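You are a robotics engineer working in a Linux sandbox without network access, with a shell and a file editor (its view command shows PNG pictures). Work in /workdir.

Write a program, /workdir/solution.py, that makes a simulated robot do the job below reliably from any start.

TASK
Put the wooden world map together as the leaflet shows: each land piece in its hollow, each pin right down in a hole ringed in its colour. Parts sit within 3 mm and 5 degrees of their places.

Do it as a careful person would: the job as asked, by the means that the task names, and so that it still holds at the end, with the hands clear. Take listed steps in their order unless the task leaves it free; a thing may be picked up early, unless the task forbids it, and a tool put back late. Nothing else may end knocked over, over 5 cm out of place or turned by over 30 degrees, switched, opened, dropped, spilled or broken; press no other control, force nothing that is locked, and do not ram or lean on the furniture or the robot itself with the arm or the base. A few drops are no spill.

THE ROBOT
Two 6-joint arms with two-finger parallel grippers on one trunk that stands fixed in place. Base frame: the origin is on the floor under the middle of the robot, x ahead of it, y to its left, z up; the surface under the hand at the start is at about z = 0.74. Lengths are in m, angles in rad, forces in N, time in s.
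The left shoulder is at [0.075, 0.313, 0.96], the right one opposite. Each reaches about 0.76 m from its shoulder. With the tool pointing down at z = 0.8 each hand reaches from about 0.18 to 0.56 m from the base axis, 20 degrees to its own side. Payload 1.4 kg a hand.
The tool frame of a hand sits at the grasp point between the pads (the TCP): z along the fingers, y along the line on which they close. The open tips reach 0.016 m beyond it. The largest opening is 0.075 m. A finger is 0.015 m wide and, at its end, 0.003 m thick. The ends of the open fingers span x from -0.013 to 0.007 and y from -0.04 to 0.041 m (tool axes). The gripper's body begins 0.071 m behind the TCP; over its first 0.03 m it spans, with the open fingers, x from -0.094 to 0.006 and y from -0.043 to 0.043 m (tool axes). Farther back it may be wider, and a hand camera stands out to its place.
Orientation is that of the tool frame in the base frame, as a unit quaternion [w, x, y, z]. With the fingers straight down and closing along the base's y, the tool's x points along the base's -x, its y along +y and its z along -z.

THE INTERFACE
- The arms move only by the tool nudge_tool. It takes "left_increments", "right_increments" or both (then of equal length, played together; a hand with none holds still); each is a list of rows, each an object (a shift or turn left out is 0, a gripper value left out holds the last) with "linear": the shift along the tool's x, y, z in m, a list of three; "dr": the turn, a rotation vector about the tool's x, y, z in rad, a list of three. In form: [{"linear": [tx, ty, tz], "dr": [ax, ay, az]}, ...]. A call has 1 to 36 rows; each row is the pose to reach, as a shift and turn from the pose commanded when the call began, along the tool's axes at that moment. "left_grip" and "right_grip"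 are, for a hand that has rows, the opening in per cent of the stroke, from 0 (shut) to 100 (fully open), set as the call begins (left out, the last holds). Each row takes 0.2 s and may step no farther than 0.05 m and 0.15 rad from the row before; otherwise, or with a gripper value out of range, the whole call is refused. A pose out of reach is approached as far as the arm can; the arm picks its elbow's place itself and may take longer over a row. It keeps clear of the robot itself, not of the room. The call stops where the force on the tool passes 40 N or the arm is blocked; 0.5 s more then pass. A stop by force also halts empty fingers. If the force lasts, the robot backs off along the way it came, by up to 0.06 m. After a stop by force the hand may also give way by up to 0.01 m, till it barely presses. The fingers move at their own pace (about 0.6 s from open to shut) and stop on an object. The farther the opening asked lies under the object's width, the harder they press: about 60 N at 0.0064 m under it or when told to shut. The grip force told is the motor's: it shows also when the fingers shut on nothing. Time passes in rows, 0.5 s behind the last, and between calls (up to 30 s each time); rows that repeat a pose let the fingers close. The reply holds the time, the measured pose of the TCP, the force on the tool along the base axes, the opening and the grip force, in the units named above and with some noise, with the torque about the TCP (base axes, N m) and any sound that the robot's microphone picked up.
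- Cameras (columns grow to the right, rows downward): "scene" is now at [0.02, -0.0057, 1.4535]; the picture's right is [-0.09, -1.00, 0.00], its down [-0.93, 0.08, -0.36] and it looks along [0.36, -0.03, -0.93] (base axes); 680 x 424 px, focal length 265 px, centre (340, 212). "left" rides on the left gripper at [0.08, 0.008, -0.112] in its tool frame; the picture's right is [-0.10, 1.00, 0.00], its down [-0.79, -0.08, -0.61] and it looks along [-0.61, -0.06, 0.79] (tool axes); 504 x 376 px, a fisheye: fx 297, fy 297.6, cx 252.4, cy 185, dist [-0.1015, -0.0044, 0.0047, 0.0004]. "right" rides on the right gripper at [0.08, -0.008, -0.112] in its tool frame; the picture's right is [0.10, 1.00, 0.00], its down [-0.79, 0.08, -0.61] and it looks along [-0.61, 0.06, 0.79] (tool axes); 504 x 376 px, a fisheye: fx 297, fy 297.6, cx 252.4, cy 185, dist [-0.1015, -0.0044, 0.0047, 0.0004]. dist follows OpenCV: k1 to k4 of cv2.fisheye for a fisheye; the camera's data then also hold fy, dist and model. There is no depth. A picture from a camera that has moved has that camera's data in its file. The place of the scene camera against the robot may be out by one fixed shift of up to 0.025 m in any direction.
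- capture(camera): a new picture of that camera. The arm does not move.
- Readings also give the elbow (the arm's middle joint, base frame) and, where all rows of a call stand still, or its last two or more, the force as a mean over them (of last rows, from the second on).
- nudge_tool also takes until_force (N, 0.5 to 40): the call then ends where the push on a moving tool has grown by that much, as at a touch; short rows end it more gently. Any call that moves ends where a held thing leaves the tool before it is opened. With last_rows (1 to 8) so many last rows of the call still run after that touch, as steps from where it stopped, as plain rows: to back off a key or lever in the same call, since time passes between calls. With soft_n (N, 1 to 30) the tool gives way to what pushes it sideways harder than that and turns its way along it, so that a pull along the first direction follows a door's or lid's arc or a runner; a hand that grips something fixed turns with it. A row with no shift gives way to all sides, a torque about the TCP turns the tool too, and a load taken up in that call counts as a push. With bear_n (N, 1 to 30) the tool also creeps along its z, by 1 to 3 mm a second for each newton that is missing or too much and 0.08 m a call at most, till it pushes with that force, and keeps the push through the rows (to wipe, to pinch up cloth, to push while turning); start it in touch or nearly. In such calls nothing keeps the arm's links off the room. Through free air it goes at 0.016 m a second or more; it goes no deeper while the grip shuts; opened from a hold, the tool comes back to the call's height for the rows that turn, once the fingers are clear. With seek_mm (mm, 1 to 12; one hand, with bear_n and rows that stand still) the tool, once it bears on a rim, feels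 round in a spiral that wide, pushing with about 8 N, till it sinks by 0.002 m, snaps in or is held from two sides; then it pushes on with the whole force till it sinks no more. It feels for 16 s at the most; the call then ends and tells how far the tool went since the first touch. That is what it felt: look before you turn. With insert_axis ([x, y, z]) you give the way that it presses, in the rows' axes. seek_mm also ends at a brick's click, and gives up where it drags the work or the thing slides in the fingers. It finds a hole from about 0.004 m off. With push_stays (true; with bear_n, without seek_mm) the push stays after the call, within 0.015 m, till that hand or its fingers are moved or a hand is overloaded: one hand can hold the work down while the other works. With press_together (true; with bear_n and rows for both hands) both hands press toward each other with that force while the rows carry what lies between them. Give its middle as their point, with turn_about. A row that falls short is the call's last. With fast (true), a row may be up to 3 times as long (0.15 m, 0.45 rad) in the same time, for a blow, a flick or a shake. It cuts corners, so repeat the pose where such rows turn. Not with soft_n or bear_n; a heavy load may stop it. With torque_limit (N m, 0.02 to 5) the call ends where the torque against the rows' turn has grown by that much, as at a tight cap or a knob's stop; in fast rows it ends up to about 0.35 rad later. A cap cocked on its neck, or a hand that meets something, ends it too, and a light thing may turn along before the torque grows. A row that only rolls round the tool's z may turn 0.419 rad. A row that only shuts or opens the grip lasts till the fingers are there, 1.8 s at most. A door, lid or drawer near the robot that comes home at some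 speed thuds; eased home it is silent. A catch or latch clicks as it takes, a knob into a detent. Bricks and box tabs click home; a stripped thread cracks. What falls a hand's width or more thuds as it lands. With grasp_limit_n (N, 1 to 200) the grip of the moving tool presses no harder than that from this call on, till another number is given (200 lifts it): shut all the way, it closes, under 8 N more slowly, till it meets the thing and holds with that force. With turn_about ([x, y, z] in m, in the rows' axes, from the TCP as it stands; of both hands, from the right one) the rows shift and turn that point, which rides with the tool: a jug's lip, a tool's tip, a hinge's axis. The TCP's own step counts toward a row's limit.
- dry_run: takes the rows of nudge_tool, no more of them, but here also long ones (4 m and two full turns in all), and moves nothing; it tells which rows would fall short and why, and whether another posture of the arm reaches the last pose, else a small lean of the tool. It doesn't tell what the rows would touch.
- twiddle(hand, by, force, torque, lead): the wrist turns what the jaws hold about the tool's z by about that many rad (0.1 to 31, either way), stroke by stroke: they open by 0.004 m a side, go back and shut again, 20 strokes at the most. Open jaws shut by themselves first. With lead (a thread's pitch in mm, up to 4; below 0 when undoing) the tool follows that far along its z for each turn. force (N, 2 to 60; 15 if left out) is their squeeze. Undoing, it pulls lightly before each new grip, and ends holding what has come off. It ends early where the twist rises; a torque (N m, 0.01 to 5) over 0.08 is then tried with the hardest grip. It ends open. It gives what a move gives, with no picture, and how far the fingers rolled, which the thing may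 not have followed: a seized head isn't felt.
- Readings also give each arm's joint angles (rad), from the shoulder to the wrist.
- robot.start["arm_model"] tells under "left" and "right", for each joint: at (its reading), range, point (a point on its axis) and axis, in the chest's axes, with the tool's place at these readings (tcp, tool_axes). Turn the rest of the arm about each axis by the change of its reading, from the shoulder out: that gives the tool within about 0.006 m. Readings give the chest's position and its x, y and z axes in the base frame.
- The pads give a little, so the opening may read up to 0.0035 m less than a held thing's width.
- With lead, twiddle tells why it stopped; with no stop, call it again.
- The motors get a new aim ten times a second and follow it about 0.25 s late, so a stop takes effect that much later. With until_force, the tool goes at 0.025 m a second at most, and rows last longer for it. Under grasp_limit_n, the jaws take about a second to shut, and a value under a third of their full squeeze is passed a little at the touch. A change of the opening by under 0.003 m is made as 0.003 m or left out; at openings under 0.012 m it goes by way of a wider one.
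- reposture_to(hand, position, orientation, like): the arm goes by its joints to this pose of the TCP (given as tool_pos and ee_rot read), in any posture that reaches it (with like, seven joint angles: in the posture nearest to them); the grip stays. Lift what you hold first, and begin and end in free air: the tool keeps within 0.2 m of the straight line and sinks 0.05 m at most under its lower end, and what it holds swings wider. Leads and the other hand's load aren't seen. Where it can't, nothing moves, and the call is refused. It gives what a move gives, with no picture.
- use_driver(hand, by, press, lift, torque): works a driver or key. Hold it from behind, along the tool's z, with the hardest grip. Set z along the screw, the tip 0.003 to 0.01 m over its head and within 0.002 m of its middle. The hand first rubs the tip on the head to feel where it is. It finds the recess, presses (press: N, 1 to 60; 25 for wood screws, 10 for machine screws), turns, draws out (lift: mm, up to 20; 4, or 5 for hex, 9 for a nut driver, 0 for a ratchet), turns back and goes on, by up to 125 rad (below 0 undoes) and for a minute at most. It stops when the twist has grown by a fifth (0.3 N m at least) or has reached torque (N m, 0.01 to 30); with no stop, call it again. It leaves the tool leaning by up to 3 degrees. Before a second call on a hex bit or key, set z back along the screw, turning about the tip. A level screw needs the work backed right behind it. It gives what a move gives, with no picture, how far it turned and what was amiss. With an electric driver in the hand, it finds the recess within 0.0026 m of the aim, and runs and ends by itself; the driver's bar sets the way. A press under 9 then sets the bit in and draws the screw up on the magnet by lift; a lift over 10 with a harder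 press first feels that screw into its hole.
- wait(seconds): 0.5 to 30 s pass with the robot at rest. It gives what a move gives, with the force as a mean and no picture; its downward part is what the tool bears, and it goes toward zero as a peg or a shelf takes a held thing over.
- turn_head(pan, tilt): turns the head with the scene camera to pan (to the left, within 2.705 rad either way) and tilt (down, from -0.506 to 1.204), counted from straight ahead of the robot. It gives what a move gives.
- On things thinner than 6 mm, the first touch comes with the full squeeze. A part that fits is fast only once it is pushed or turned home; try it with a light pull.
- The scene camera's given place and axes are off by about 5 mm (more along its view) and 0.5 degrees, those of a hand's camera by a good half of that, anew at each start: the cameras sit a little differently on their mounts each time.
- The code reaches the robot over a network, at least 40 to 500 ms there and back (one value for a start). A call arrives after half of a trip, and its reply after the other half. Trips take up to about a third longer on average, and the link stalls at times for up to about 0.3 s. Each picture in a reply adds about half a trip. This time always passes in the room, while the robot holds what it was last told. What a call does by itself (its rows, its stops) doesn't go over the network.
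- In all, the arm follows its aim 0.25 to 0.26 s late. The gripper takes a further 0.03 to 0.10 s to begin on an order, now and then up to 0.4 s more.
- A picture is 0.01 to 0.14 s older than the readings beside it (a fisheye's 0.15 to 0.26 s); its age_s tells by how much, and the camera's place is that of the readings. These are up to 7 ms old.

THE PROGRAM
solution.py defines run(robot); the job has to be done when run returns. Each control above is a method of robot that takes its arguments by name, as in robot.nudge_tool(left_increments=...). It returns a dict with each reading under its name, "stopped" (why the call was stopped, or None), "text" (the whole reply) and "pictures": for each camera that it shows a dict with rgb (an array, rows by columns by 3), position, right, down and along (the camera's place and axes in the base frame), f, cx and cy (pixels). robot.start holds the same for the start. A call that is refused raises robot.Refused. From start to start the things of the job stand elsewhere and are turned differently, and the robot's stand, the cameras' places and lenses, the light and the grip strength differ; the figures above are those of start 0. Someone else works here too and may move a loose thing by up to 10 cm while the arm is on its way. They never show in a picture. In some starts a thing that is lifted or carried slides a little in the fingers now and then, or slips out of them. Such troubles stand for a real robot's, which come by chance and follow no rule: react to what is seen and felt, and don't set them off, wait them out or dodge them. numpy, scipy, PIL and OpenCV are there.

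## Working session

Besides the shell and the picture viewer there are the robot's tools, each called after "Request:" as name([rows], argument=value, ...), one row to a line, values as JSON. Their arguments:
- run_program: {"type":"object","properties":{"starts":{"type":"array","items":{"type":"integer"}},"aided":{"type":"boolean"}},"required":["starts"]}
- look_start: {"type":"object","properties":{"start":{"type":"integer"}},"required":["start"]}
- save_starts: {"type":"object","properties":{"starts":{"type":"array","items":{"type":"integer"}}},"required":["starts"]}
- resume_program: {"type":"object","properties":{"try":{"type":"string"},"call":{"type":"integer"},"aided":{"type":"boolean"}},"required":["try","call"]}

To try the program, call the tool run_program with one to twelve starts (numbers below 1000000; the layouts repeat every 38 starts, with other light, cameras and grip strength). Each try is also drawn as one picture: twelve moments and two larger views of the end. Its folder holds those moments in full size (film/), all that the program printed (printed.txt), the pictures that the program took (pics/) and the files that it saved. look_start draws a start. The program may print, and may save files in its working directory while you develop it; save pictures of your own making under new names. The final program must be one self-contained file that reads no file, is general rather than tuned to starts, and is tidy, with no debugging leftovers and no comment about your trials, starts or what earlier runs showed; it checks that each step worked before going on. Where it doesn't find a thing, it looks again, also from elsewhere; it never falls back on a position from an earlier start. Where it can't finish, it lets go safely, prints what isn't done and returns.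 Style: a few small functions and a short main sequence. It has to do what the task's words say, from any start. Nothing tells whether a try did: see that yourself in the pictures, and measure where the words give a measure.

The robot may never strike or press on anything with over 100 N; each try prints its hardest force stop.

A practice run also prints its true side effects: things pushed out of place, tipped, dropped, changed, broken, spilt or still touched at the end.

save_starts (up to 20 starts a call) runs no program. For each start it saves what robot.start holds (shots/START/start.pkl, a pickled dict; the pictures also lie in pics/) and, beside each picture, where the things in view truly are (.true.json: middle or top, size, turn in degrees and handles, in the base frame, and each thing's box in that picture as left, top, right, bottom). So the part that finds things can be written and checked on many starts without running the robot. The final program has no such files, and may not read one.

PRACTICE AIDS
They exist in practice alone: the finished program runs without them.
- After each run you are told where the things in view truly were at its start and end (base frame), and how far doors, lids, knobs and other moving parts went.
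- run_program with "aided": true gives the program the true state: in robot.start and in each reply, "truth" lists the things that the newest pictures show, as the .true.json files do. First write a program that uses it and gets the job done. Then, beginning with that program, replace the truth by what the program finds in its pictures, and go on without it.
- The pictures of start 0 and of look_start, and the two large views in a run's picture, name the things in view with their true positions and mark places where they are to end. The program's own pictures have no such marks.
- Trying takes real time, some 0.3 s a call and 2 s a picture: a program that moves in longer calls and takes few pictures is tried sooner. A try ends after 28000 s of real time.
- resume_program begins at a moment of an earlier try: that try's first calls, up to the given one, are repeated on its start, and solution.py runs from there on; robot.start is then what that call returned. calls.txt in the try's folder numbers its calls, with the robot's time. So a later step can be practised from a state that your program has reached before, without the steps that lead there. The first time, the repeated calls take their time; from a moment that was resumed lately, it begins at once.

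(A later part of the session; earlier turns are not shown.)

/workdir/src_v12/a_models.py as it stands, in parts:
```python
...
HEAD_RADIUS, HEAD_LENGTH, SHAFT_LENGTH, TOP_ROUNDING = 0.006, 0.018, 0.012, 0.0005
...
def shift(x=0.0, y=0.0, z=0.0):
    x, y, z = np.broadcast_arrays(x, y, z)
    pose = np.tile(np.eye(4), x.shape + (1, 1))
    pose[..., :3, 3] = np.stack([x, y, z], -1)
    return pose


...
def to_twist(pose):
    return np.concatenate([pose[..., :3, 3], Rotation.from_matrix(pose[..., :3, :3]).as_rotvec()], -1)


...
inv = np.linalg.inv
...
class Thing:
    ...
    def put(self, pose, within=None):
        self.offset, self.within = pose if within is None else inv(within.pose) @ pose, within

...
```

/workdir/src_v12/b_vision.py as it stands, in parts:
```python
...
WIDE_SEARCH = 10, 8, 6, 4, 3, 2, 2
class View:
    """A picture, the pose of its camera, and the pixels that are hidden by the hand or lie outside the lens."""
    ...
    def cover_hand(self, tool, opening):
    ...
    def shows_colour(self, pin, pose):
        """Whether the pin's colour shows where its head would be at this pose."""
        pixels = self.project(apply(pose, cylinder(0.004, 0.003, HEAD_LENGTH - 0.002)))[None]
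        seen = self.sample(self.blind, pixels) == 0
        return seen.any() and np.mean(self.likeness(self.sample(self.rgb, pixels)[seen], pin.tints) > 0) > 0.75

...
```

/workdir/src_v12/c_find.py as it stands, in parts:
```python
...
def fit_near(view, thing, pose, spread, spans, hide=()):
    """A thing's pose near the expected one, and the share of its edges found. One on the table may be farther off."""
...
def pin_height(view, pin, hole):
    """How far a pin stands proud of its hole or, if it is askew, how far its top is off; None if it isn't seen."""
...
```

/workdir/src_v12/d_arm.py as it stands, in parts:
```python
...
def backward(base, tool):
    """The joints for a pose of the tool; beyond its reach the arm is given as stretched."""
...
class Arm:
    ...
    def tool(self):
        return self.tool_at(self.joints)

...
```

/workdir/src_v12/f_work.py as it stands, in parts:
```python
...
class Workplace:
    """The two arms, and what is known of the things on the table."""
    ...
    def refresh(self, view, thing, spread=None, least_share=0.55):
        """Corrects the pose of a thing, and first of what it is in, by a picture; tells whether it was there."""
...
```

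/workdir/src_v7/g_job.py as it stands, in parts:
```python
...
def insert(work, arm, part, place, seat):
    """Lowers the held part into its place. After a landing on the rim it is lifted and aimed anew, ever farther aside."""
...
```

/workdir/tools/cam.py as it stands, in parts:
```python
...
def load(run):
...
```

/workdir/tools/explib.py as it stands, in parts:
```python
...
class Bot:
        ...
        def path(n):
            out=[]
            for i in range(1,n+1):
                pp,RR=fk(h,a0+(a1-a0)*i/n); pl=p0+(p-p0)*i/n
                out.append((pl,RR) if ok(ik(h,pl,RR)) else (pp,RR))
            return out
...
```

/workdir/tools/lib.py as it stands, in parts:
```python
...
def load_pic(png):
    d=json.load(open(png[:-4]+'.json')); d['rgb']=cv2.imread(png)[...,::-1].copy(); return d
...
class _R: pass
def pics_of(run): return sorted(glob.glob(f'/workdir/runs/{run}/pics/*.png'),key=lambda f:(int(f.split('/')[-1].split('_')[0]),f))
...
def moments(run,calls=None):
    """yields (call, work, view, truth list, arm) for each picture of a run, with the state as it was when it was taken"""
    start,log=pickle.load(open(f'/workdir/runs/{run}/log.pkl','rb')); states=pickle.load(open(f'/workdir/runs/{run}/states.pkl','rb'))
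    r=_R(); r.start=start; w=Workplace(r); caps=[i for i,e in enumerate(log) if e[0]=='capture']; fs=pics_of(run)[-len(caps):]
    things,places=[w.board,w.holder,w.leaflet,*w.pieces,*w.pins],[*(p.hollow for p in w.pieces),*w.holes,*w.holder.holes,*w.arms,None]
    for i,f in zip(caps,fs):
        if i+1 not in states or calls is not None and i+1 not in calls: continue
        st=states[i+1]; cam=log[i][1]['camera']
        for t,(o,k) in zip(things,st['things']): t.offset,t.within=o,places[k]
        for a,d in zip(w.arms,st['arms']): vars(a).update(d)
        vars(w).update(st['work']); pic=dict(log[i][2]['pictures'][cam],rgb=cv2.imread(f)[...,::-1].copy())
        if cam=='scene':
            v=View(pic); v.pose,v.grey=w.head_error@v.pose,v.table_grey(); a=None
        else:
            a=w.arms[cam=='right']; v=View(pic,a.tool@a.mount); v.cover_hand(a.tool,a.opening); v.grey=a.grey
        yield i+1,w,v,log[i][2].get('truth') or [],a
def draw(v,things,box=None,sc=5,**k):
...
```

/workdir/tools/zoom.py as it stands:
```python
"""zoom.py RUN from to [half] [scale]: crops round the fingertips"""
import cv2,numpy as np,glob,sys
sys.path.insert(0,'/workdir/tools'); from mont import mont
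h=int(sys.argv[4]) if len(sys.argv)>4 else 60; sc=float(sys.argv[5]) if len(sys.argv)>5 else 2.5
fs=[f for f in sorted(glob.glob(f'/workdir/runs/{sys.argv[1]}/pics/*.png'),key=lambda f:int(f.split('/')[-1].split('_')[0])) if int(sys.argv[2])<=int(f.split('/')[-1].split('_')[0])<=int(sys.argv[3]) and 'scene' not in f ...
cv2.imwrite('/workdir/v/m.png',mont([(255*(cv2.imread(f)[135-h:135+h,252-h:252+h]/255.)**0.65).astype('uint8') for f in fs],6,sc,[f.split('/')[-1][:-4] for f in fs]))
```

```bash
cd /workdir; cat tools/t_again.py tools/last.py; sed -n 150,197p src/f_work.py; sed -n 255,304p src/f_work.py
```

```text
"""t_again.py RUN UPTO [SRC]: follows a final-build run through its pictures (poses from their files); saves states.pkl"""
import sys,re,os; sys.path.insert(0,'/workdir/tools')
import lib
from lib import *
if len(sys.argv)>3:
    for _f in sorted(glob.glob('/workdir/%s/[a-z]_*.py'%sys.argv[3])): exec(compile(open(_f).read(),_f,'exec'),vars(lib))
    from lib import *
name=sys.argv[1]; start=pickle.load(open('/workdir/shots/%s/start.pkl'%name.split('start')[1],'rb'))
files=pics_of(name)[3:]; caps=[int(l.split()[0]) for l in open(f'/workdir/runs/{name}/calls.txt') if 'capture' in l]; assert len(files)==len(caps)
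class Stop(BaseException): pass
W=[0]; STATES={}
class Mock:
    class Refused(Exception): pass
    def __init__(s): s.start=start; s.pose={}; s.width={}; s.k=0
    def reply(s):
        r=dict(text='',stopped=None,time_s=0)
        for n,p in s.pose.items():
            r[n+'_tool_pos']=p[:3,3].tolist(); r[n+'_ee_rot']=np.roll(Rotation.from_matrix(p[:3,:3]).as_quat(),1).tolist(); r[n+'_width']=s.width[n]; r[n+'_joint angles']=[0]*7
        return r
    def nudge_tool(s,**k):
        for n in s.pose:
            rows=k.get(n+'_increments')
            if rows:
                s.pose[n]=s.pose[n]@from_twist(rows[-1]['linear']+rows[-1]['dr'])
                if n+'_grip' in k: s.width[n]=max(k[n+'_grip']*0.00075,W[0])
        return s.reply()
    def dry_run(s,**k): return dict(text='every row is in reach')
    def reposture_to(s,**k): return s.reply()
    turn_head=reposture_to
    def capture(s,camera):
        if s.k>=len(files) or caps[s.k]>int(sys.argv[2]) or camera not in files[s.k]: print('END at',caps[s.k-1],camera); raise Stop()
        s.k+=1; return dict(pictures={camera:load_pic(files[s.k-1])})
r=Mock(); w=Workplace(r)
for a in w.arms: r.pose[a.name]=forward(a.base,a.aim); r.width[a.name]=a.opening; a.mount0=a.mount
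def snapshot():
    things,places=[w.board,w.holder,w.leaflet,*w.pieces,*w.pins],[*(p.hollow for p in w.pieces),*w.holes,*w.holder.holes,*w.arms,None]
    return dict(things=[(t.offset,places.index(t.within)) for t in things],arms=[{k:v for k,v in vars(a).items() if k!='robot'} for a in w.arms],work=dict(head_error=w.head_error,head_doubt=w.head_doubt,not_table=w.not_table),unparked=[w.arms.index(a) for a in w.unparked],cameras={c:{a:b for a,b in p.items() if a!='rgb'} for c,p in start['pictures'].items()})
_look=Arm.look
def look(a):
    if r.k<len(files) and a.name in files[r.k]:
        a.joints=backward(a.base,View(load_pic(files[r.k])).pose@inv(a.mount0)); STATES[caps[r.k]]=snapshot()
    return _look(a)
Arm.look=look
_shut=lib.shut_on
def shut(arm,part,width): W[0]=width-0.0016; _shut(arm,part,width); W[0]=0
lib.shut_on=shut
_td=Arm.touch_down
def td(a,tool): _td(a,tool); a.go([a.joints_for(shift(z=-0.0014)@tool)],0.01)
Arm.touch_down=td
lib.ft=lambda a:''
lib.note=lambda *a:print('   [%d p%s t0]'%(caps[r.k-1],os.path.basename(files[r.k-1])[:3]),*a)
lib.Workplace=lambda robot:w
try: lib.run(r)
except Stop: pass
pickle.dump(STATES,open(f'/workdir/runs/{name}/states.pkl','wb'))
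"""last.py RUN:k ...  crops of the k-th last picture"""
import sys,glob,cv2,numpy as np
ims=[]
for a in sys.argv[1:]:
    r,k=a.split(':'); f=sorted(glob.glob(f'/workdir/runs/{r}/pics/*.png'),key=lambda f:int(f.split('/')[-1].split('_')[0]))[-int(k)]
    im=cv2.resize(cv2.imread(f)[20:200,150:350][::-1,::-1],None,fx=1.6,fy=1.6,interpolation=cv2.INTER_CUBIC); cv2.putText(im,a[-9:],(3,14),0,0.5,(0,255,255)); ims.append(im)
while len(ims)%4: ims.append(0*ims[0])
cv2.imwrite('/workdir/v/m.png',np.vstack([np.hstack(ims[i:i+4]) for i in range(0,len(ims),4)]))
        enough = all(sum(sighting[0] is arm for sighting in sightings) >= 5 for arm in self.arms)
        if not enough or self.explain(sightings) > 3:
            raise Setback("the pictures of the board don't agree")

    def explain(self, sightings):
        """Fits the board's place and the arms' slack to the sightings; gives how much is left unexplained."""
        spread = np.tile([0.05] * 6 + [0.015] * 4, 2)
        start = np.concatenate([self.board.pose[:2, 3], [heading(self.board.pose)], *(arm.slack for arm in self.arms)])
        groups = [(arm, *map(np.array, zip(*(sighting[1:] for sighting in sightings if sighting[0] is arm))))
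                  for arm in self.arms if any(sighting[0] is arm for sighting in sightings)]

        def misses(values):
            self.board.put(shift(*values[:2], TABLE) @ turn('z', values[2]))
            self.arms[0].slack, self.arms[1].slack = np.split(values[3:], 2)
            ahead = shift(0, -0.05, 0.2)
            off = [to_twist(inv(ahead) @ seen @ inv(self.board.pose) @ arm.tool_at(joints) @ arm.mount @ ahead)
                   for arm, joints, seen in groups]
            return np.append(np.vstack(off) / ([0.001] * 3 + [0.005] * 3), values[3:] / spread)

        left = misses(least_squares(misses, start, loss='soft_l1', x_scale=0.01).x)
        if len(sightings) > 14: note('explain', np.sqrt(np.mean(left[:-len(spread)] ** 2)))
        return np.sqrt(np.mean(left[:-len(spread)] ** 2))

    # ------------------------------------------------------------ finding things with a hand's camera

    def refresh(self, view, thing, spread=None, least_share=0.55):
        """Corrects the pose of a thing, and first of what it is in, by a picture; tells whether it was there."""
        if not isinstance(thing, Thing):
            return True
        if not self.refresh(view, thing.within, least_share=0.25 if thing in self.pieces else least_share):
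            return False
        if isinstance(thing, Place):
            return True
        pose, usual, spans = expectation(thing)
        if isinstance(thing, Pin):
            pose = find_pin(view, thing, pose, spread or usual, spans)
            seen = pose is not None
            if not seen: note('  refresh', thing.name, 'UNSEEN')
        else:
            hide = [part for part in self.things()
                    if part is not thing and (part in self.pins or part.within in self.arms)]
            pose, share = fit_near(view, thing, pose, spread or usual, spans, hide)
            seen = share > least_share
        if seen:
            thing.put(pose, thing.within)
        return seen

    def check(self, view, part):
                known.put(None)
            for pin in self.pins:
                missing = pin.pose is None and hole.colour in (pin.colour, None)
                if missing and self.part_in(hole) is None and view.shows_colour(pin, hole.pose):
                    pin.put(hole.pose @ shift(z=0.002 if hole.colour else 0), hole)
        note('pins', [self.part_in(hole) and self.part_in(hole).colour for hole in slab.holes])

    def places_to_look(self, thing):
        """Where a thing was last, then where the head sees it, then all over the table; each with its looks."""
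        last = None if thing.pose is None else thing.pose[:3, 3]
        if last is not None:
            yield last, 3
        if isinstance(thing, Pin):
            thing.put(None)
        for pan in (0, 0.5, -0.5):
            view = self.survey(pan)
            if isinstance(thing, Pin):
                found = view.matches(thing, (0.45, 0), (0.3, 0.7), TABLE, 8, self.things(but=thing))
                points = [pose[:3, 3] for score, pose in found if score > 0.1 and in_reach(pose)][:2]
                yield from ((point, 3) for point in points)
                if self.holder.pose is not None:
                    yield self.holder.pose[:3, 3], 2
            elif thing.pose is not None:
                yield thing.pose[:3, 3], 2
        sweep = at_height(np.mgrid[0.24:0.65:0.19, -0.63:0.64:0.18].reshape(2, -1).T, TABLE)
        for point in sweep if last is None else sorted(sweep, key=lambda point: norm(point - last)):
            yield point, 1

    def is_seen_in_place(self, part, looks):
        views = () if part.pose is None else self.views_of(part.pose[:3, 3], looks, SIDE_LOOK)
        return any(self.check(view, part) for view in views)

    def confirm(self, part):
        """Looks whether a part is still in its place, which may itself have been moved; if not, it counts as loose."""
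        if self.is_seen_in_place(part, 2):
            return True
        self.locate(self.board if part.is_in(self.board) else part.within.within)
        if self.is_seen_in_place(part, 3):
            return True
        part.put(part.pose)
        return False

    def locate(self, thing):
        """Finds a thing with a hand's camera; tells whether it did."""
        if isinstance(thing.within, Place) and self.confirm(thing):
            return True
        for point, looks in self.places_to_look(thing):
            if any(self.recognise(view, thing, point) for view in self.views_of(point, looks)):
                return True
        return False
```

```bash
cd /workdir && time python tools/t_again.py 046_start655 9999 > /tmp/655.txt 2>&1; tail -3 /tmp/655.txt | cut -c1-200; grep -n "yellow" /tmp/655.txt | grep -v LOW | cut -c1-170 | tail -60
```

```text
   [355 p402 t0] at [ 0.01  0.    0.   -0.02  0.01  0.  ] 
   [355 p402 t0] width 30.0 28.4
END at 355 left
10:   [45 p058 t0] pins ['yellow', None, 'red', 'red', 'green', 'green', 'blue', 'blue']
14:   [50 p065 t0] pins ['yellow', None, 'red', 'red', 'green', 'green', 'blue', 'blue']
15:   [50 p065 t0]   candidate yellow pin level 0.740 score 0.89 share 0.92 gap -0.1 [497.39 163.98 745.74]
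16:   [50 p065 t0]   candidate yellow pin level 0.740 score 0.89 share 0.92 gap -0.1 [499.72 146.16 745.78]
17:   [50 p065 t0]   candidate yellow pin level 0.740 score 0.73 share 0.64 gap -26.8 [506.06 157.94 736.84]
18:   [50 p065 t0]   candidate yellow pin level 0.740 score 0.73 share 0.62 gap -8.5 [500.91 140.8  737.38]
19:   [50 p065 t0]   candidate yellow pin level 0.740 score 0.71 share 0.94 gap -0.8 [500.17 145.86 745.05]
20:   [50 p065 t0]   candidate yellow pin level 0.740 score 0.70 share 0.92 gap 0.9 [496.93 164.37 746.73]
21:   [50 p065 t0]   candidate yellow pin level 0.761 score 0.79 share 0.92 gap 5.6 [494.99 166.26 751.51]
22:   [50 p065 t0]   candidate yellow pin level 0.761 score 0.78 share 0.94 gap 5.8 [497.26 148.5  751.7 ]
23:   [50 p065 t0]   candidate yellow pin level 0.761 score 0.67 share 0.77 gap -34.8 [507.35 155.12 728.82]
24:   [50 p065 t0]   candidate yellow pin level 0.761 score 0.66 share 0.71 gap -13.6 [503.32 138.75 732.26]
25:   [50 p065 t0]   candidate yellow pin level 0.761 score 0.65 share 0.82 gap 7.3 [494.29 166.94 753.14]
26:   [50 p065 t0]   candidate yellow pin level 0.761 score 0.64 share 0.90 gap 4.5 [497.93 147.99 750.34]
287:   [308 p352 t0] plan yellow pin left to hole in Asia [ 0.38 -0.21] cost 1.24 hold 4 lean 0.60 leeway 0.0
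289:   [311 p356 t0]   refresh yellow pin 1.00 [-0.14  0.5  -0.51 -0.69  0.7   0.  ] 
292:   [313 p358 t0]   refresh yellow pin 1.00 [-0.01 -0.25  0.16 -0.71 -1.36  0.01] 
296:   [320 p365 t0]   refresh yellow pin 1.00 [-0.02  0.01  0.22 -0.59  0.3   0.  ] 
299:   [322 p367 t0]   refresh yellow pin 1.00 [ 0.02  0.02  0.05 -0.56  0.43  0.  ] 
302:   [322 p367 t0] INSERT yellow pin [ 2.11  1.96 16.8 ] [2.74 2.52 3.16]  
303:   [324 p369 t0]   refresh yellow pin 1.00 [ 0.08 -0.03  0.06 -0.03  0.28 -0.  ] 
306:   [324 p369 t0] INSERT yellow pin [0.05 0.18 7.79] [-1.28 -3.16 -0.75]  
308:   [328 p373 t0]   refresh yellow pin 0.88 [ 0.29 -0.05 -0.54  0.54 -0.47 -0.  ] 
311:   [328 p373 t0] INSERT yellow pin [ 0.06  0.72 -0.27] pushed 
312:   [328 p373 t0] plan yellow pin right to hole in Asia [ 0.37 -0.21] cost 0.42 hold 6 lean 0.21 leeway 0.0
319:   [345 p391 t0]   refresh yellow pin 1.00 [ 0.21  0.07 -0.18  0.21  0.28  0.03] 
320:   [345 p391 t0]   refresh yellow pin 1.00 [ 0.22  0.05 -0.16  0.26  0.37  0.02] 
322:   [345 p391 t0] CHECK yellow pin proud 0.4 
327:   [348 p395 t0]   candidate yellow pin level 0.740 score 0.86 share 0.96 gap -2.5 [502.46 164.17 743.37]
328:   [348 p395 t0]   candidate yellow pin level 0.740 score 0.84 share 0.96 gap -2.7 [505.26 146.32 743.14]
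329:   [348 p395 t0]   candidate yellow pin level 0.740 score 0.71 share 0.96 gap -1.9 [504.82 146.46 743.98]
330:   [348 p395 t0]   candidate yellow pin level 0.740 score 0.70 share 0.96 gap -2.7 [502.64 164.15 743.15]
331:   [348 p395 t0]   candidate yellow pin level 0.740 score 0.68 share 0.96 gap -2.2 [502.28 164.17 743.66]
332:   [348 p395 t0]   candidate yellow pin level 0.740 score 0.68 share 0.95 gap -3.3 [505.5  146.23 742.56]
333:   [348 p395 t0]   candidate yellow pin level 0.761 score 0.73 share 0.97 gap 0.8 [501.12 164.63 746.62]
334:   [348 p395 t0]   candidate yellow pin level 0.761 score 0.71 share 0.96 gap 0.5 [503.91 146.81 746.33]
335:   [348 p395 t0]   candidate yellow pin level 0.761 score 0.63 share 0.95 gap 1.0 [503.61 146.82 746.86]
336:   [348 p395 t0]   candidate yellow pin level 0.761 score 0.63 share 0.96 gap -1.6 [502.14 164.3  744.29]
337:   [348 p395 t0]   candidate yellow pin level 0.761 score 0.62 share 0.96 gap 1.4 [500.85 164.7  747.27]
338:   [348 p395 t0]   candidate yellow pin level 0.761 score 0.61 share 0.95 gap -1.9 [504.94 146.43 743.98]
341:   [348 p395 t0] plan yellow pin left to spot on the table [0.38 0.29] cost 8.71 hold 127 lean 0.45 leeway 0.0
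342:   [350 p397 t0]   refresh yellow pin 0.97 [ 0.   -6.35  2.05  3.14  0.01  0.  ] 
344:   [355 p402 t0]   refresh yellow pin 0.99 [ -0.     2.03  -1.36 -11.26   0.23   0.  ] 
real	0m31.445s
user	0m30.039s
sys	0m0.621s
```

```bash
cd /workdir && sed -n 350,450p runs/046_start655/calls.txt | cut -c1-70 | grep -c capture; python tools/zoom.py 046_start655 395 500 70 2; cp v/m.png v/m1.png; python tools/last.py 046_start655:2 046_start655:1 046_start655:3 046_start652:2 046_start649:2 046_start649:1 046_start676:5 046_start676:6
```

```text
23
```

View /workdir/v/m1.png

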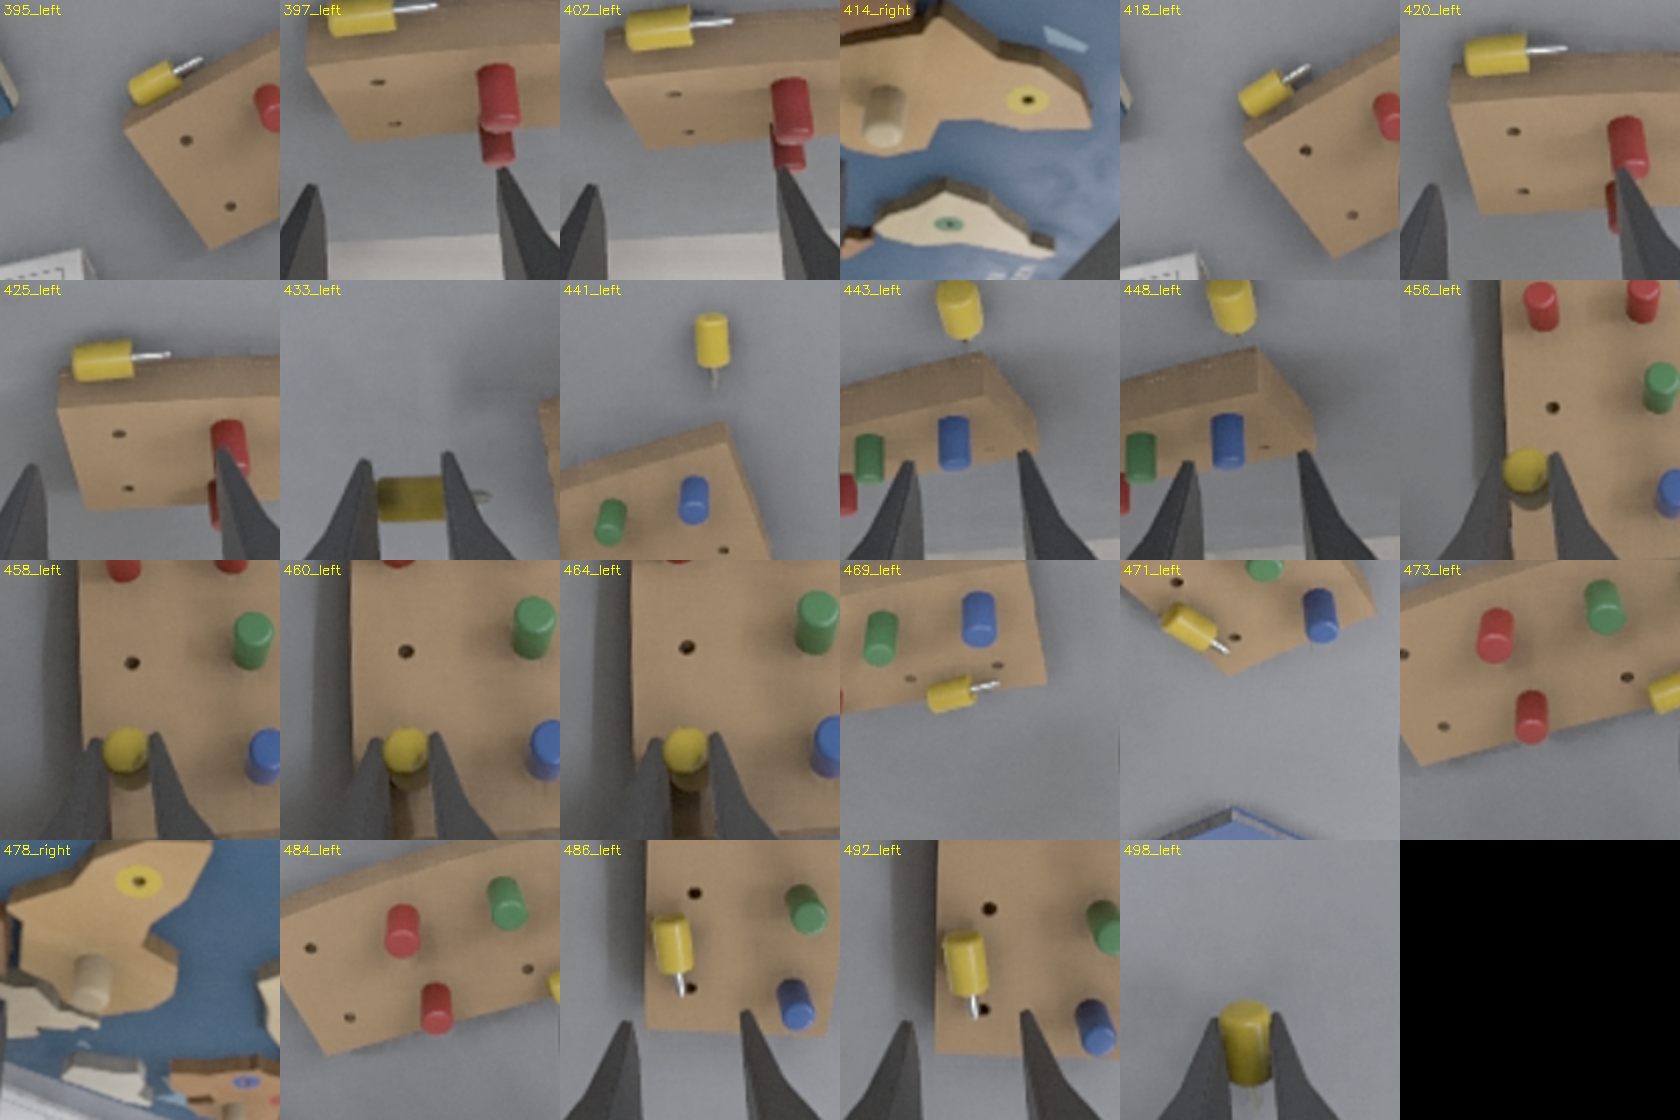

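View /workdir/v/m.png

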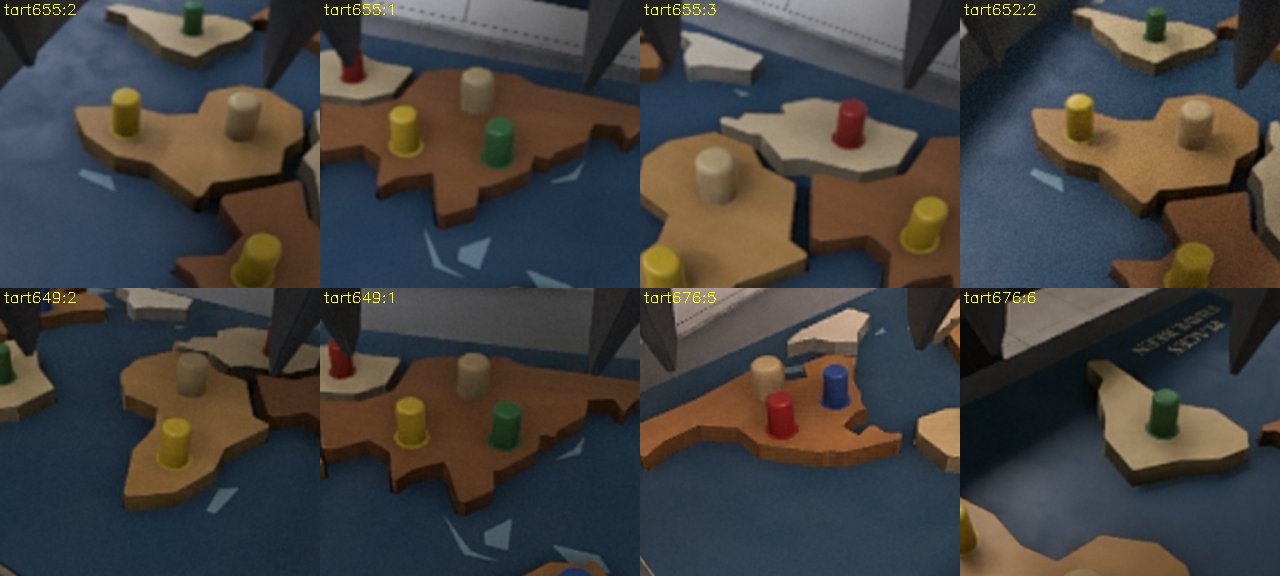

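```bash
cd /workdir && cat src/a_models.py | sed -n 160,358p; cat src/c_find.py | sed -n 45,108p
```

```text
    return np.array([[near, -half_width], [far, -half_width], [far, half_width], [near, half_width]])


def circle(count=32):
    """Points of the unit circle and the directions in which it runs there."""
    angles = np.arange(count) * 2 * np.pi / count
    return np.column_stack([np.cos(angles), np.sin(angles)]), np.column_stack([-np.sin(angles), np.cos(angles)])


def cylinder(radius, bottom, top):
    return np.vstack([at_height(filled(radius * circle(12)[0]), z) for z in np.linspace(bottom, top, 6)])


def edge(points, directions, change, keep=slice(None)):
    """Rows of an edge model: a point, the edge's direction (anticlockwise as seen) and the change of colour."""
    directions = directions if directions.shape[1] == 3 else at_height(directions, 0)
    return np.column_stack([points, directions, np.tile(change, (len(points), 1))])[keep]


def carried(edges, pose):
    return np.column_stack([apply(pose, edges[:, :3]), edges[:, 3:6] @ pose[:3, :3].T, edges[:, 6:]])


def pointing_down(direction, lean):
    """The tool's attitude with its fingers down, leaning toward the given compass direction."""
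    return turn('z', direction) @ turn('y', -np.asarray(lean)) @ FLIP


# ---------------------------------------------------------------- the things on the table

class Thing:
    """Something with a pose, which it keeps relative to whatever it is in: a place, a part or a hand."""

    def __init__(self, name, pose=None, within=None):
        self.name, self.offset, self.within = name, pose, within

    @property
    def pose(self):
        if self.within is None:
            return self.offset
        return None if self.within.pose is None else self.within.pose @ self.offset

    def put(self, pose, within=None):
        self.offset, self.within = pose if within is None else inv(within.pose) @ pose, within

    def is_in(self, other):
        return self is other or isinstance(self.within, Thing) and self.within.is_in(other) or self.within is other


class Place(Thing):
    """Where a part may be put: a hollow, a hole or a spot on the bare table."""

    def __init__(self, name, pose, within=None, depth=0.0, colour=None):
        super().__init__(name, pose, within)
        self.depth, self.colour = depth, colour
        self.cloud = cylinder(RING_RADIUS + 0.001, 0, 0)


class Slab(Thing):
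    """A flat wooden part: a land piece or the pin holder. Its frame is in the middle of its underside."""

    def __init__(self, name, outline, tint, holes=(), knob=None, thick=0.014, board=None):
        super().__init__(name)
        outline = np.reshape(outline, (-1, 2)) / 1000
        middle = (outline.min(0) + outline.max(0)) / 2
        self.thick, self.outline = thick, outline - middle
        self.tints = [tint] + [PIN_TINTS[hue] for hue in PIN_TINTS if any(hole[0] in (hue, None) for hole in holes)]
        self.holes = [Place('hole in ' + name, shift(*np.divide(at, 1000) - middle, thick), self, SHAFT_LENGTH, colour)
                      for colour, *at in holes]
        self.knob = None if knob is None else np.array(knob) / 1000 - middle
        self.hollow = Place('hollow', shift(*middle, BOARD_TOP - HOLLOW_DEPTH), board, HOLLOW_DEPTH)
        self.cloud = np.vstack([at_height(filled(self.outline), z) for z in (0, thick / 2, thick)])
        if knob is not None:
            self.cloud = np.vstack([self.cloud, cylinder(KNOB_RADIUS, thick, thick + KNOB_HEIGHT) + [*self.knob, 0]])
        self.border = along(widened(self.outline, -0.00013), 0.0015, 0.001)
        self.under_top, self.marks = shift(z=-thick), at_height(self.outline, 0)

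    def edges(self, eye, foot=True):
        points, directions = self.border
        out = outward(directions)
        facing = ((eye[:2] - points) * out).sum(1)
        side = facing * self.thick / norm(eye - at_height(points, 0)) ** 2 > 0.01
        beside = points + (eye[:2] - points) * (np.sign(facing) * self.thick / eye[2])[:, None]
        clear = ~inside(self.outline, beside + 0.002 * out) & ~inside(self.outline, (points + beside) / 2 + 0.001 * out)
        rows = [edge(at_height(points, self.thick), directions, OFF_WOOD, (facing < 0) & clear),
                edge(at_height(points, 0.0007), directions, OFF_WOOD, side & clear & foot),
                edge(at_height(points, self.thick), directions, DARKER, side)]
        ring, around = circle(24)
        rows += [edge(apply(hole.offset, at_height(RING_RADIUS * ring, 0)), around, OFF_RING[hole.colour])
                 for hole in self.holes if hole.colour]
        rows = np.vstack(rows)
        for z in np.linspace(0, KNOB_HEIGHT, 3) + self.thick if self.knob is not None else ():
            sight = rows[:, :2] + (eye[:2] - rows[:, :2]) * ((z - rows[:, 2]) / (eye[2] - rows[:, 2]))[:, None]
            rows = rows[norm(sight - self.knob) > KNOB_RADIUS + 0.0025]
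        return rows


class Pin(Thing):
    """A map pin. Its frame is under its head, with z toward the head's top. Its outline is that of a lying head."""

    thick, outline = HEAD_RADIUS, rectangle(-HEAD_LENGTH / 2, HEAD_LENGTH / 2, HEAD_RADIUS)
    under_top = turn('y', np.pi / 2) @ shift(z=-HEAD_LENGTH / 2)
    marks = np.array([[0, 0, -SHAFT_LENGTH]])

    def __init__(self, colour):
        super().__init__(colour + ' pin')
        self.colour, self.tints = colour, [PIN_TINTS[colour]]
        self.cloud = np.vstack([cylinder(HEAD_RADIUS, 0, HEAD_LENGTH), cylinder(0.002, -SHAFT_LENGTH, 0)])

    def edges(self, eye, foot=True):
        ring, around = circle(56)
        radius, rounding = 0.00565, 0.0005
        near = ring @ eye[:2] - radius
        rows = []
        for z, way in ((HEAD_LENGTH - rounding, 1), (rounding, -1))[:1 + foot]:
            end_seen = way * (eye[2] - z) > 0
            shown = (near if not end_seen else -near) > 0.2 * norm(eye[:2])
            directions = around * (way if end_seen else -way)
            rows.append(edge(at_height(radius * ring, z), directions, OFF_PIN[self.colour], shown))
        across = np.array([-eye[1], eye[0]]) / norm(eye[:2])
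        heights = np.linspace(0.002 if foot else 0.008, HEAD_LENGTH - 0.002, 14)
        for way in (1, -1):
            rows.append(edge(at_height(np.tile(way * radius * across, (14, 1)), heights),
                             np.tile([0, 0, way], (14, 1)), OFF_PIN[self.colour]))
        return np.vstack(rows)


class Board(Thing):
    """The board with its hollows and their pieces. Its frame is in the middle of its underside."""

    def __init__(self):
        super().__init__('board')
        self.pieces = [Slab(name, board=self, **drawing) for name, drawing in PIECES.items()]
        self.outline = np.reshape(BOARD_RIM, (-1, 2)) / 1000
        self.hollows = {piece: widened(piece.outline, HOLLOW_PLAY) + piece.hollow.offset[:2, 3]
                        for piece in self.pieces}
        self.cloud, self.marks = at_height(filled(self.outline), BOARD_TOP), at_height(self.outline, BOARD_TOP)

    def edges(self, eye, foot=True):
        points, directions = along(self.outline, 0.004, 0.003)
        facing = ((eye[:2] - points) * outward(directions)).sum(1)
        rows = [edge(at_height(points, BOARD_TOP - SEA_LAYER * (facing > 0)), directions, ONTO_WOOD,
                     (facing < -0.01) | (facing > 0.04))]
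        for piece, hollow in self.hollows.items():
            if piece.within is piece.hollow:
                seat = piece.hollow.offset @ piece.offset
                rows.append(carried(piece.edges(apply(inv(seat), eye[None])[0], foot=False)[::3], seat))
                continue
            points, directions = along(hollow, 0.002, 0.0012)
            out = outward(directions)
            far = ((eye[:2] - points) * out).sum(1) < 0
            beside = points + (eye[:2] - points) * (np.where(far, 1, -1) * HOLLOW_DEPTH / (eye[2] - BOARD_TOP))[:, None]
            clear = inside(hollow, beside - 0.001 * out) & inside(hollow, beside - 0.003 * out)
            rows.append(edge(at_height(points, BOARD_TOP - SEA_LAYER * far), directions, OFF_WOOD, clear))
        return np.vstack(rows)


class Leaflet(Thing):
    """The standing leaflet as an obstacle. Its frame is at its foot, with x toward its back."""

    FACE = np.array([[0, -0.21, 0], [0.1406, -0.21, 0.265], [0.1406, 0.21, 0.265], [0, 0.21, 0]])

    def __init__(self):
        super().__init__('leaflet')
        ground = filled(rectangle(-0.006, 0.2, 0.212))
        self.cloud = at_height(ground, np.minimum(2 * (ground[:, 0] + 0.008), 0.28))

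    def edges(self, eye, foot=True):
        return edge(*along(self.FACE, 0.005, 0.005), DARKER)


def misfit(part, pose):
    """How far the part's marks lie from where they would be at the given pose, along the base's axes."""
    return apply(part.pose, part.marks) - apply(pose, part.marks)


def apparent(off, ray):
    """A misfit less most of its share along the line of sight, of which a picture tells least."""
    return off - 0.65 * ray * (off.mean(0) @ ray) / (ray @ ray)


def sits_in(part, place):
    return part.within is place and part.offset[2, 3] < RIGHT_DOWN


def settled(part):
    """The pose of a part in its place without the noise of measuring: level, and right down unless it stands proud."""
    x, y = (0, 0) if isinstance(part, Pin) else part.offset[:2, 3]
    z = 0 if sits_in(part, part.within) else part.offset[2, 3]
    return part.within.pose @ shift(x, y, z) @ turn('z', heading(part.offset))


def finger_edges(opening):
    rows = []
    for side in (1, -1):
        points, directions = along(FINGER * [1, side, 1] + [0, side * opening / 2, 0], 0.003, 0.0015, closed=False)
        rows.append(edge(points, side * directions, (0.4, 0.4, 0.4)))
    return np.vstack(rows)


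def expectation(thing):
    """Where a thing is expected, how far it may be from there along and about its axes, and the search's spans."""
    if isinstance(thing, Board):
        return levelled(thing.pose), [0.004] * 3 + [0.01] * 3, WIDE_SEARCH
    if isinstance(thing, Pin):
        if isinstance(thing.within, Place):
            return settled(thing), [0.0005] * 3 + [0.005] * 3 + [3], WIDE_SEARCH[3:]
        if thing.within is not None:
            return thing.pose, [0.0007, 0.0007, 0.0012] + [0.005] * 3 + [3], WIDE_SEARCH[2:]
        return thing.pose, [0.0001, 0.01, 0.01, 0.15, 0.002, 0.002, 3], WIDE_SEARCH
    if isinstance(thing.within, Place):
        return settled(thing), [0.0006, 0.0006, 0.0003, 0.003, 0.003, 0.01], WIDE_SEARCH[3:]
    if thing.within is not None:
        return thing.pose, [0.002] * 3 + [0.02] * 3, WIDE_SEARCH[2:]
    return thing.pose, [0.005] * 3 + [0.012, 0.012, 0.05], WIDE_SEARCH


def fit_near(view, thing, pose, spread, spans, hide=()):
    """A thing's pose near the expected one, and the share of its edges found. One on the table may be farther off."""
    best = view.fit(thing.edges, pose, spread, spans, hide, foot=thing.within is None or is_held_pin(thing))
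    if thing.within is None and best[1] < 0.8:
        fits = [view.fit(thing.edges, shift(*aside) @ pose, spread, spans, hide) for aside in 0.01 * circle(6)[0]]
        best = max([best] + [fit for fit in fits if fit[1] > 0.75], key=lambda fit: fit[1])
    note('  refresh %s %.2f' % (thing.name, best[1]), to_twist(inv(thing.pose) @ best[0]) * 1000, '' if best[1] > 0.55 else 'LOW')
    return best


def is_held_pin(thing):
    return isinstance(thing, Pin) and isinstance(thing.within, Arm)


def find_held_pin(view, pin, pose, spread, spans):
    """The pose of a held pin after the least slip that gives its place in the picture; None if that isn't clear."""
    found, share = fit_near(view, pin, pose, spread, spans)
    ray, slip = (apply(inv(pose), other[None, :3, 3])[0] for other in (view.pose, found))
    firm = ray / np.square(spread[:3])
    return found @ shift(*-ray * (firm @ slip) / (firm @ ray)) if share > 0.75 else None


def find_pin(view, pin, pose, spread, spans):
    """The pose of a pin that is about where it is expected, else None. In the holder or part way in, it may lean."""
    if is_held_pin(pin):
        return find_held_pin(view, pin, pose, spread, spans)
    may_lean = isinstance(pin.within, Place) and not (pin.within.colour and sits_in(pin, pin.within))
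    leaning = [0.002, 0.002, 0.002, 0.25, 0.25, 0.005, 3], WIDE_SEARCH
    for search in [(spread, spans)] + [leaning] * may_lean:
        found, share = fit_near(view, pin, pose, *search)
        if share > 0.55 and view.shows_colour(pin, found):
            return found
    return None


def pin_height(view, pin, hole):
    """How far a pin stands proud of its hole or, if it is askew, how far its top is off; None if it isn't seen."""
    for tilt in (0.005, 0.1):
        spread = [0.0003, 0.0003, 0.004, tilt, tilt, 0.005, 0.5]
        fits = [fit_near(view, pin, pose, spread, WIDE_SEARCH[3:]) for pose in hole.pose @ shift(z=[0, 0.004, 0.008])]
        pose, share = max(fits, key=lambda fit: fit[1])
        x, y, z = (inv(hole.pose) @ pose @ shift(z=HEAD_LENGTH))[:3, 3] - [0, 0, HEAD_LENGTH - TOP_ROUNDING]
        if share > 0.72 and z > -0.002 and view.shows_colour(pin, pose):
            return norm([x, y, max(z, 0)])
    return None
```

```bash
cd /workdir && python tools/zoom.py 046_start655 499 600 70 2
```

```text
(no output)
```

View /workdir/v/m.png

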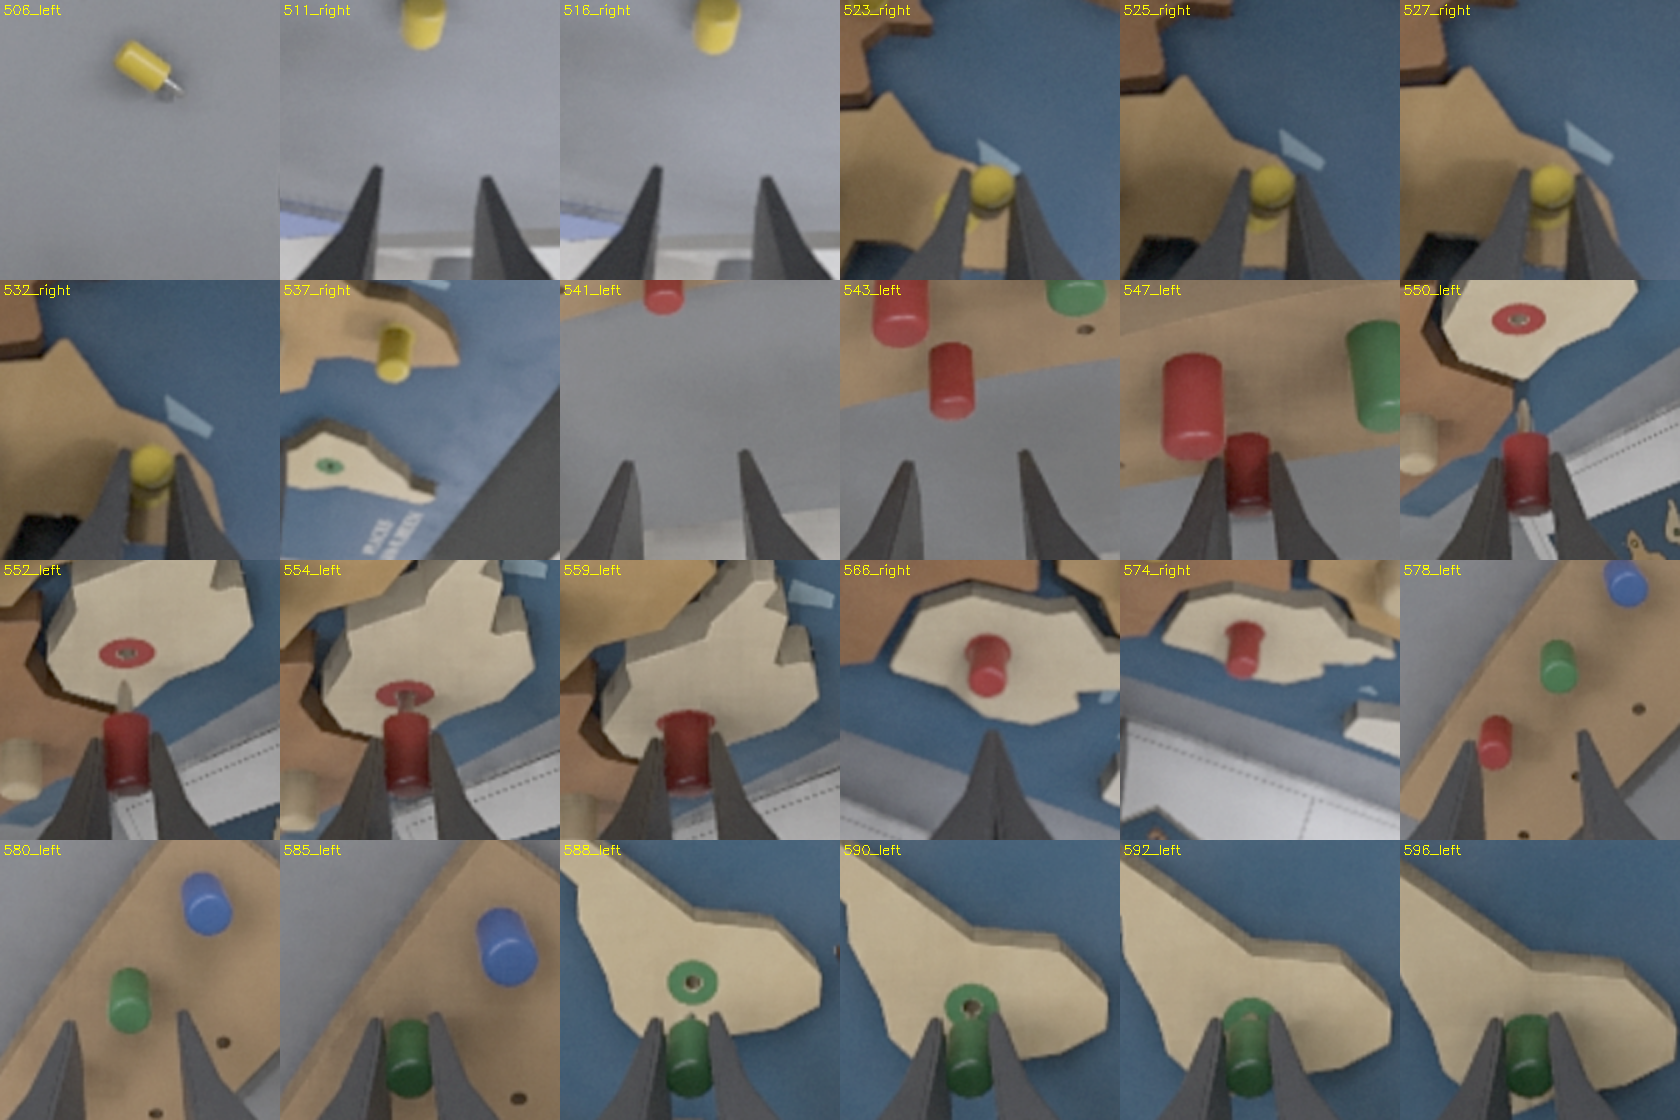

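```bash
cd /workdir && cat > tools/t_655.py <<'E'
import sys,re; sys.path.insert(0,'/workdir/tools')
import lib
from lib import *
lib.note=lambda *a:None
run='046_start655'
start=pickle.load(open('/workdir/shots/655/start.pkl','rb')); st=pickle.load(open(f'/workdir/runs/{run}/states.pkl','rb'))[345]
r=lib._R(); r.start=start; w=Workplace(r)
things,places=[w.board,w.holder,w.leaflet,*w.pieces,*w.pins],[*(p.hollow for p in w.pieces),*w.holes,*w.holder.holes,*w.arms,None]
fs=pics_of(run); ims=[]
for f in [f for f in fs if '/537_' in f]+[fs[-2]]:
    for t,(o,k) in zip(things,st['things']): t.offset,t.within=o,places[k]
    for a,d in zip(w.arms,st['arms']): vars(a).update(d)
    a=w.arms['right' in f]; pic=load_pic(f); a.joints=backward(a.base,View(pic).pose@inv(a.mount0))
    v=View(pic,a.tool@a.mount); v.cover_hand(a.tool,0.075); v.grey=a.grey
    hole=[h for h in w.holes if h.within.name=='Africa'][0]; p=[p for p in w.pins if p.colour=='yellow' and p.within is None][0]; p.put(hole.pose,hole)
    print(f[-14:],w.refresh(v,hole),pin_height(v,p,hole)); print(to_twist(hole.within.offset)*1000)
    for tilt in (0.005,0.1):
        spread = [0.0003, 0.0003, 0.004, tilt, tilt, 0.005, 0.5]
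        for pose in hole.pose @ shift(z=[0.008,0.004,0]):
            po,sh=fit_near(v,p,pose,spread,WIDE_SEARCH[3:])
            print(tilt,round(sh,2),((inv(hole.pose) @ po @ shift(z=HEAD_LENGTH))[:3, 3] - [0, 0, HEAD_LENGTH - TOP_ROUNDING])*1000,v.shows_colour(p,po))
        if tilt<0.01: ims.append(draw(v,[(hole.within,hole.within.pose),(p,po)],50,7,foot=False))
cv2.imwrite('/workdir/v/m.png',np.hstack(ims))
E
python tools/t_655.py
```

```text
/537_right.png True 0.0002848580405349441
[-0.73 -0.61 -0.74 -0.69 -1.79  6.19]
0.005 0.28 [-0.01  0.    8.5 ] False
0.005 1.0 [0.01 0.09 0.32] True
0.005 1.0 [-0.01  0.09  0.27] True
0.1 0.26 [-0.3  -0.18  8.5 ] False
0.1 1.0 [1.91 0.52 1.47] True
0.1 1.0 [1.49 0.44 1.22] True
/711_right.png True 0.0004605519837721491
[-0.43 -0.78 -0.47  0.98 -3.31  5.41]
0.005 0.25 [-0.01  0.01  8.5 ] False
0.005 1.0 [-0.02  0.15  0.44] True
0.005 1.0 [-0.04  0.15  0.43] True
0.1 0.26 [-0.33 -0.05  8.5 ] False
0.1 1.0 [2.08 0.99 1.52] True
0.1 1.0 [1.84 0.9  1.4 ] True
```

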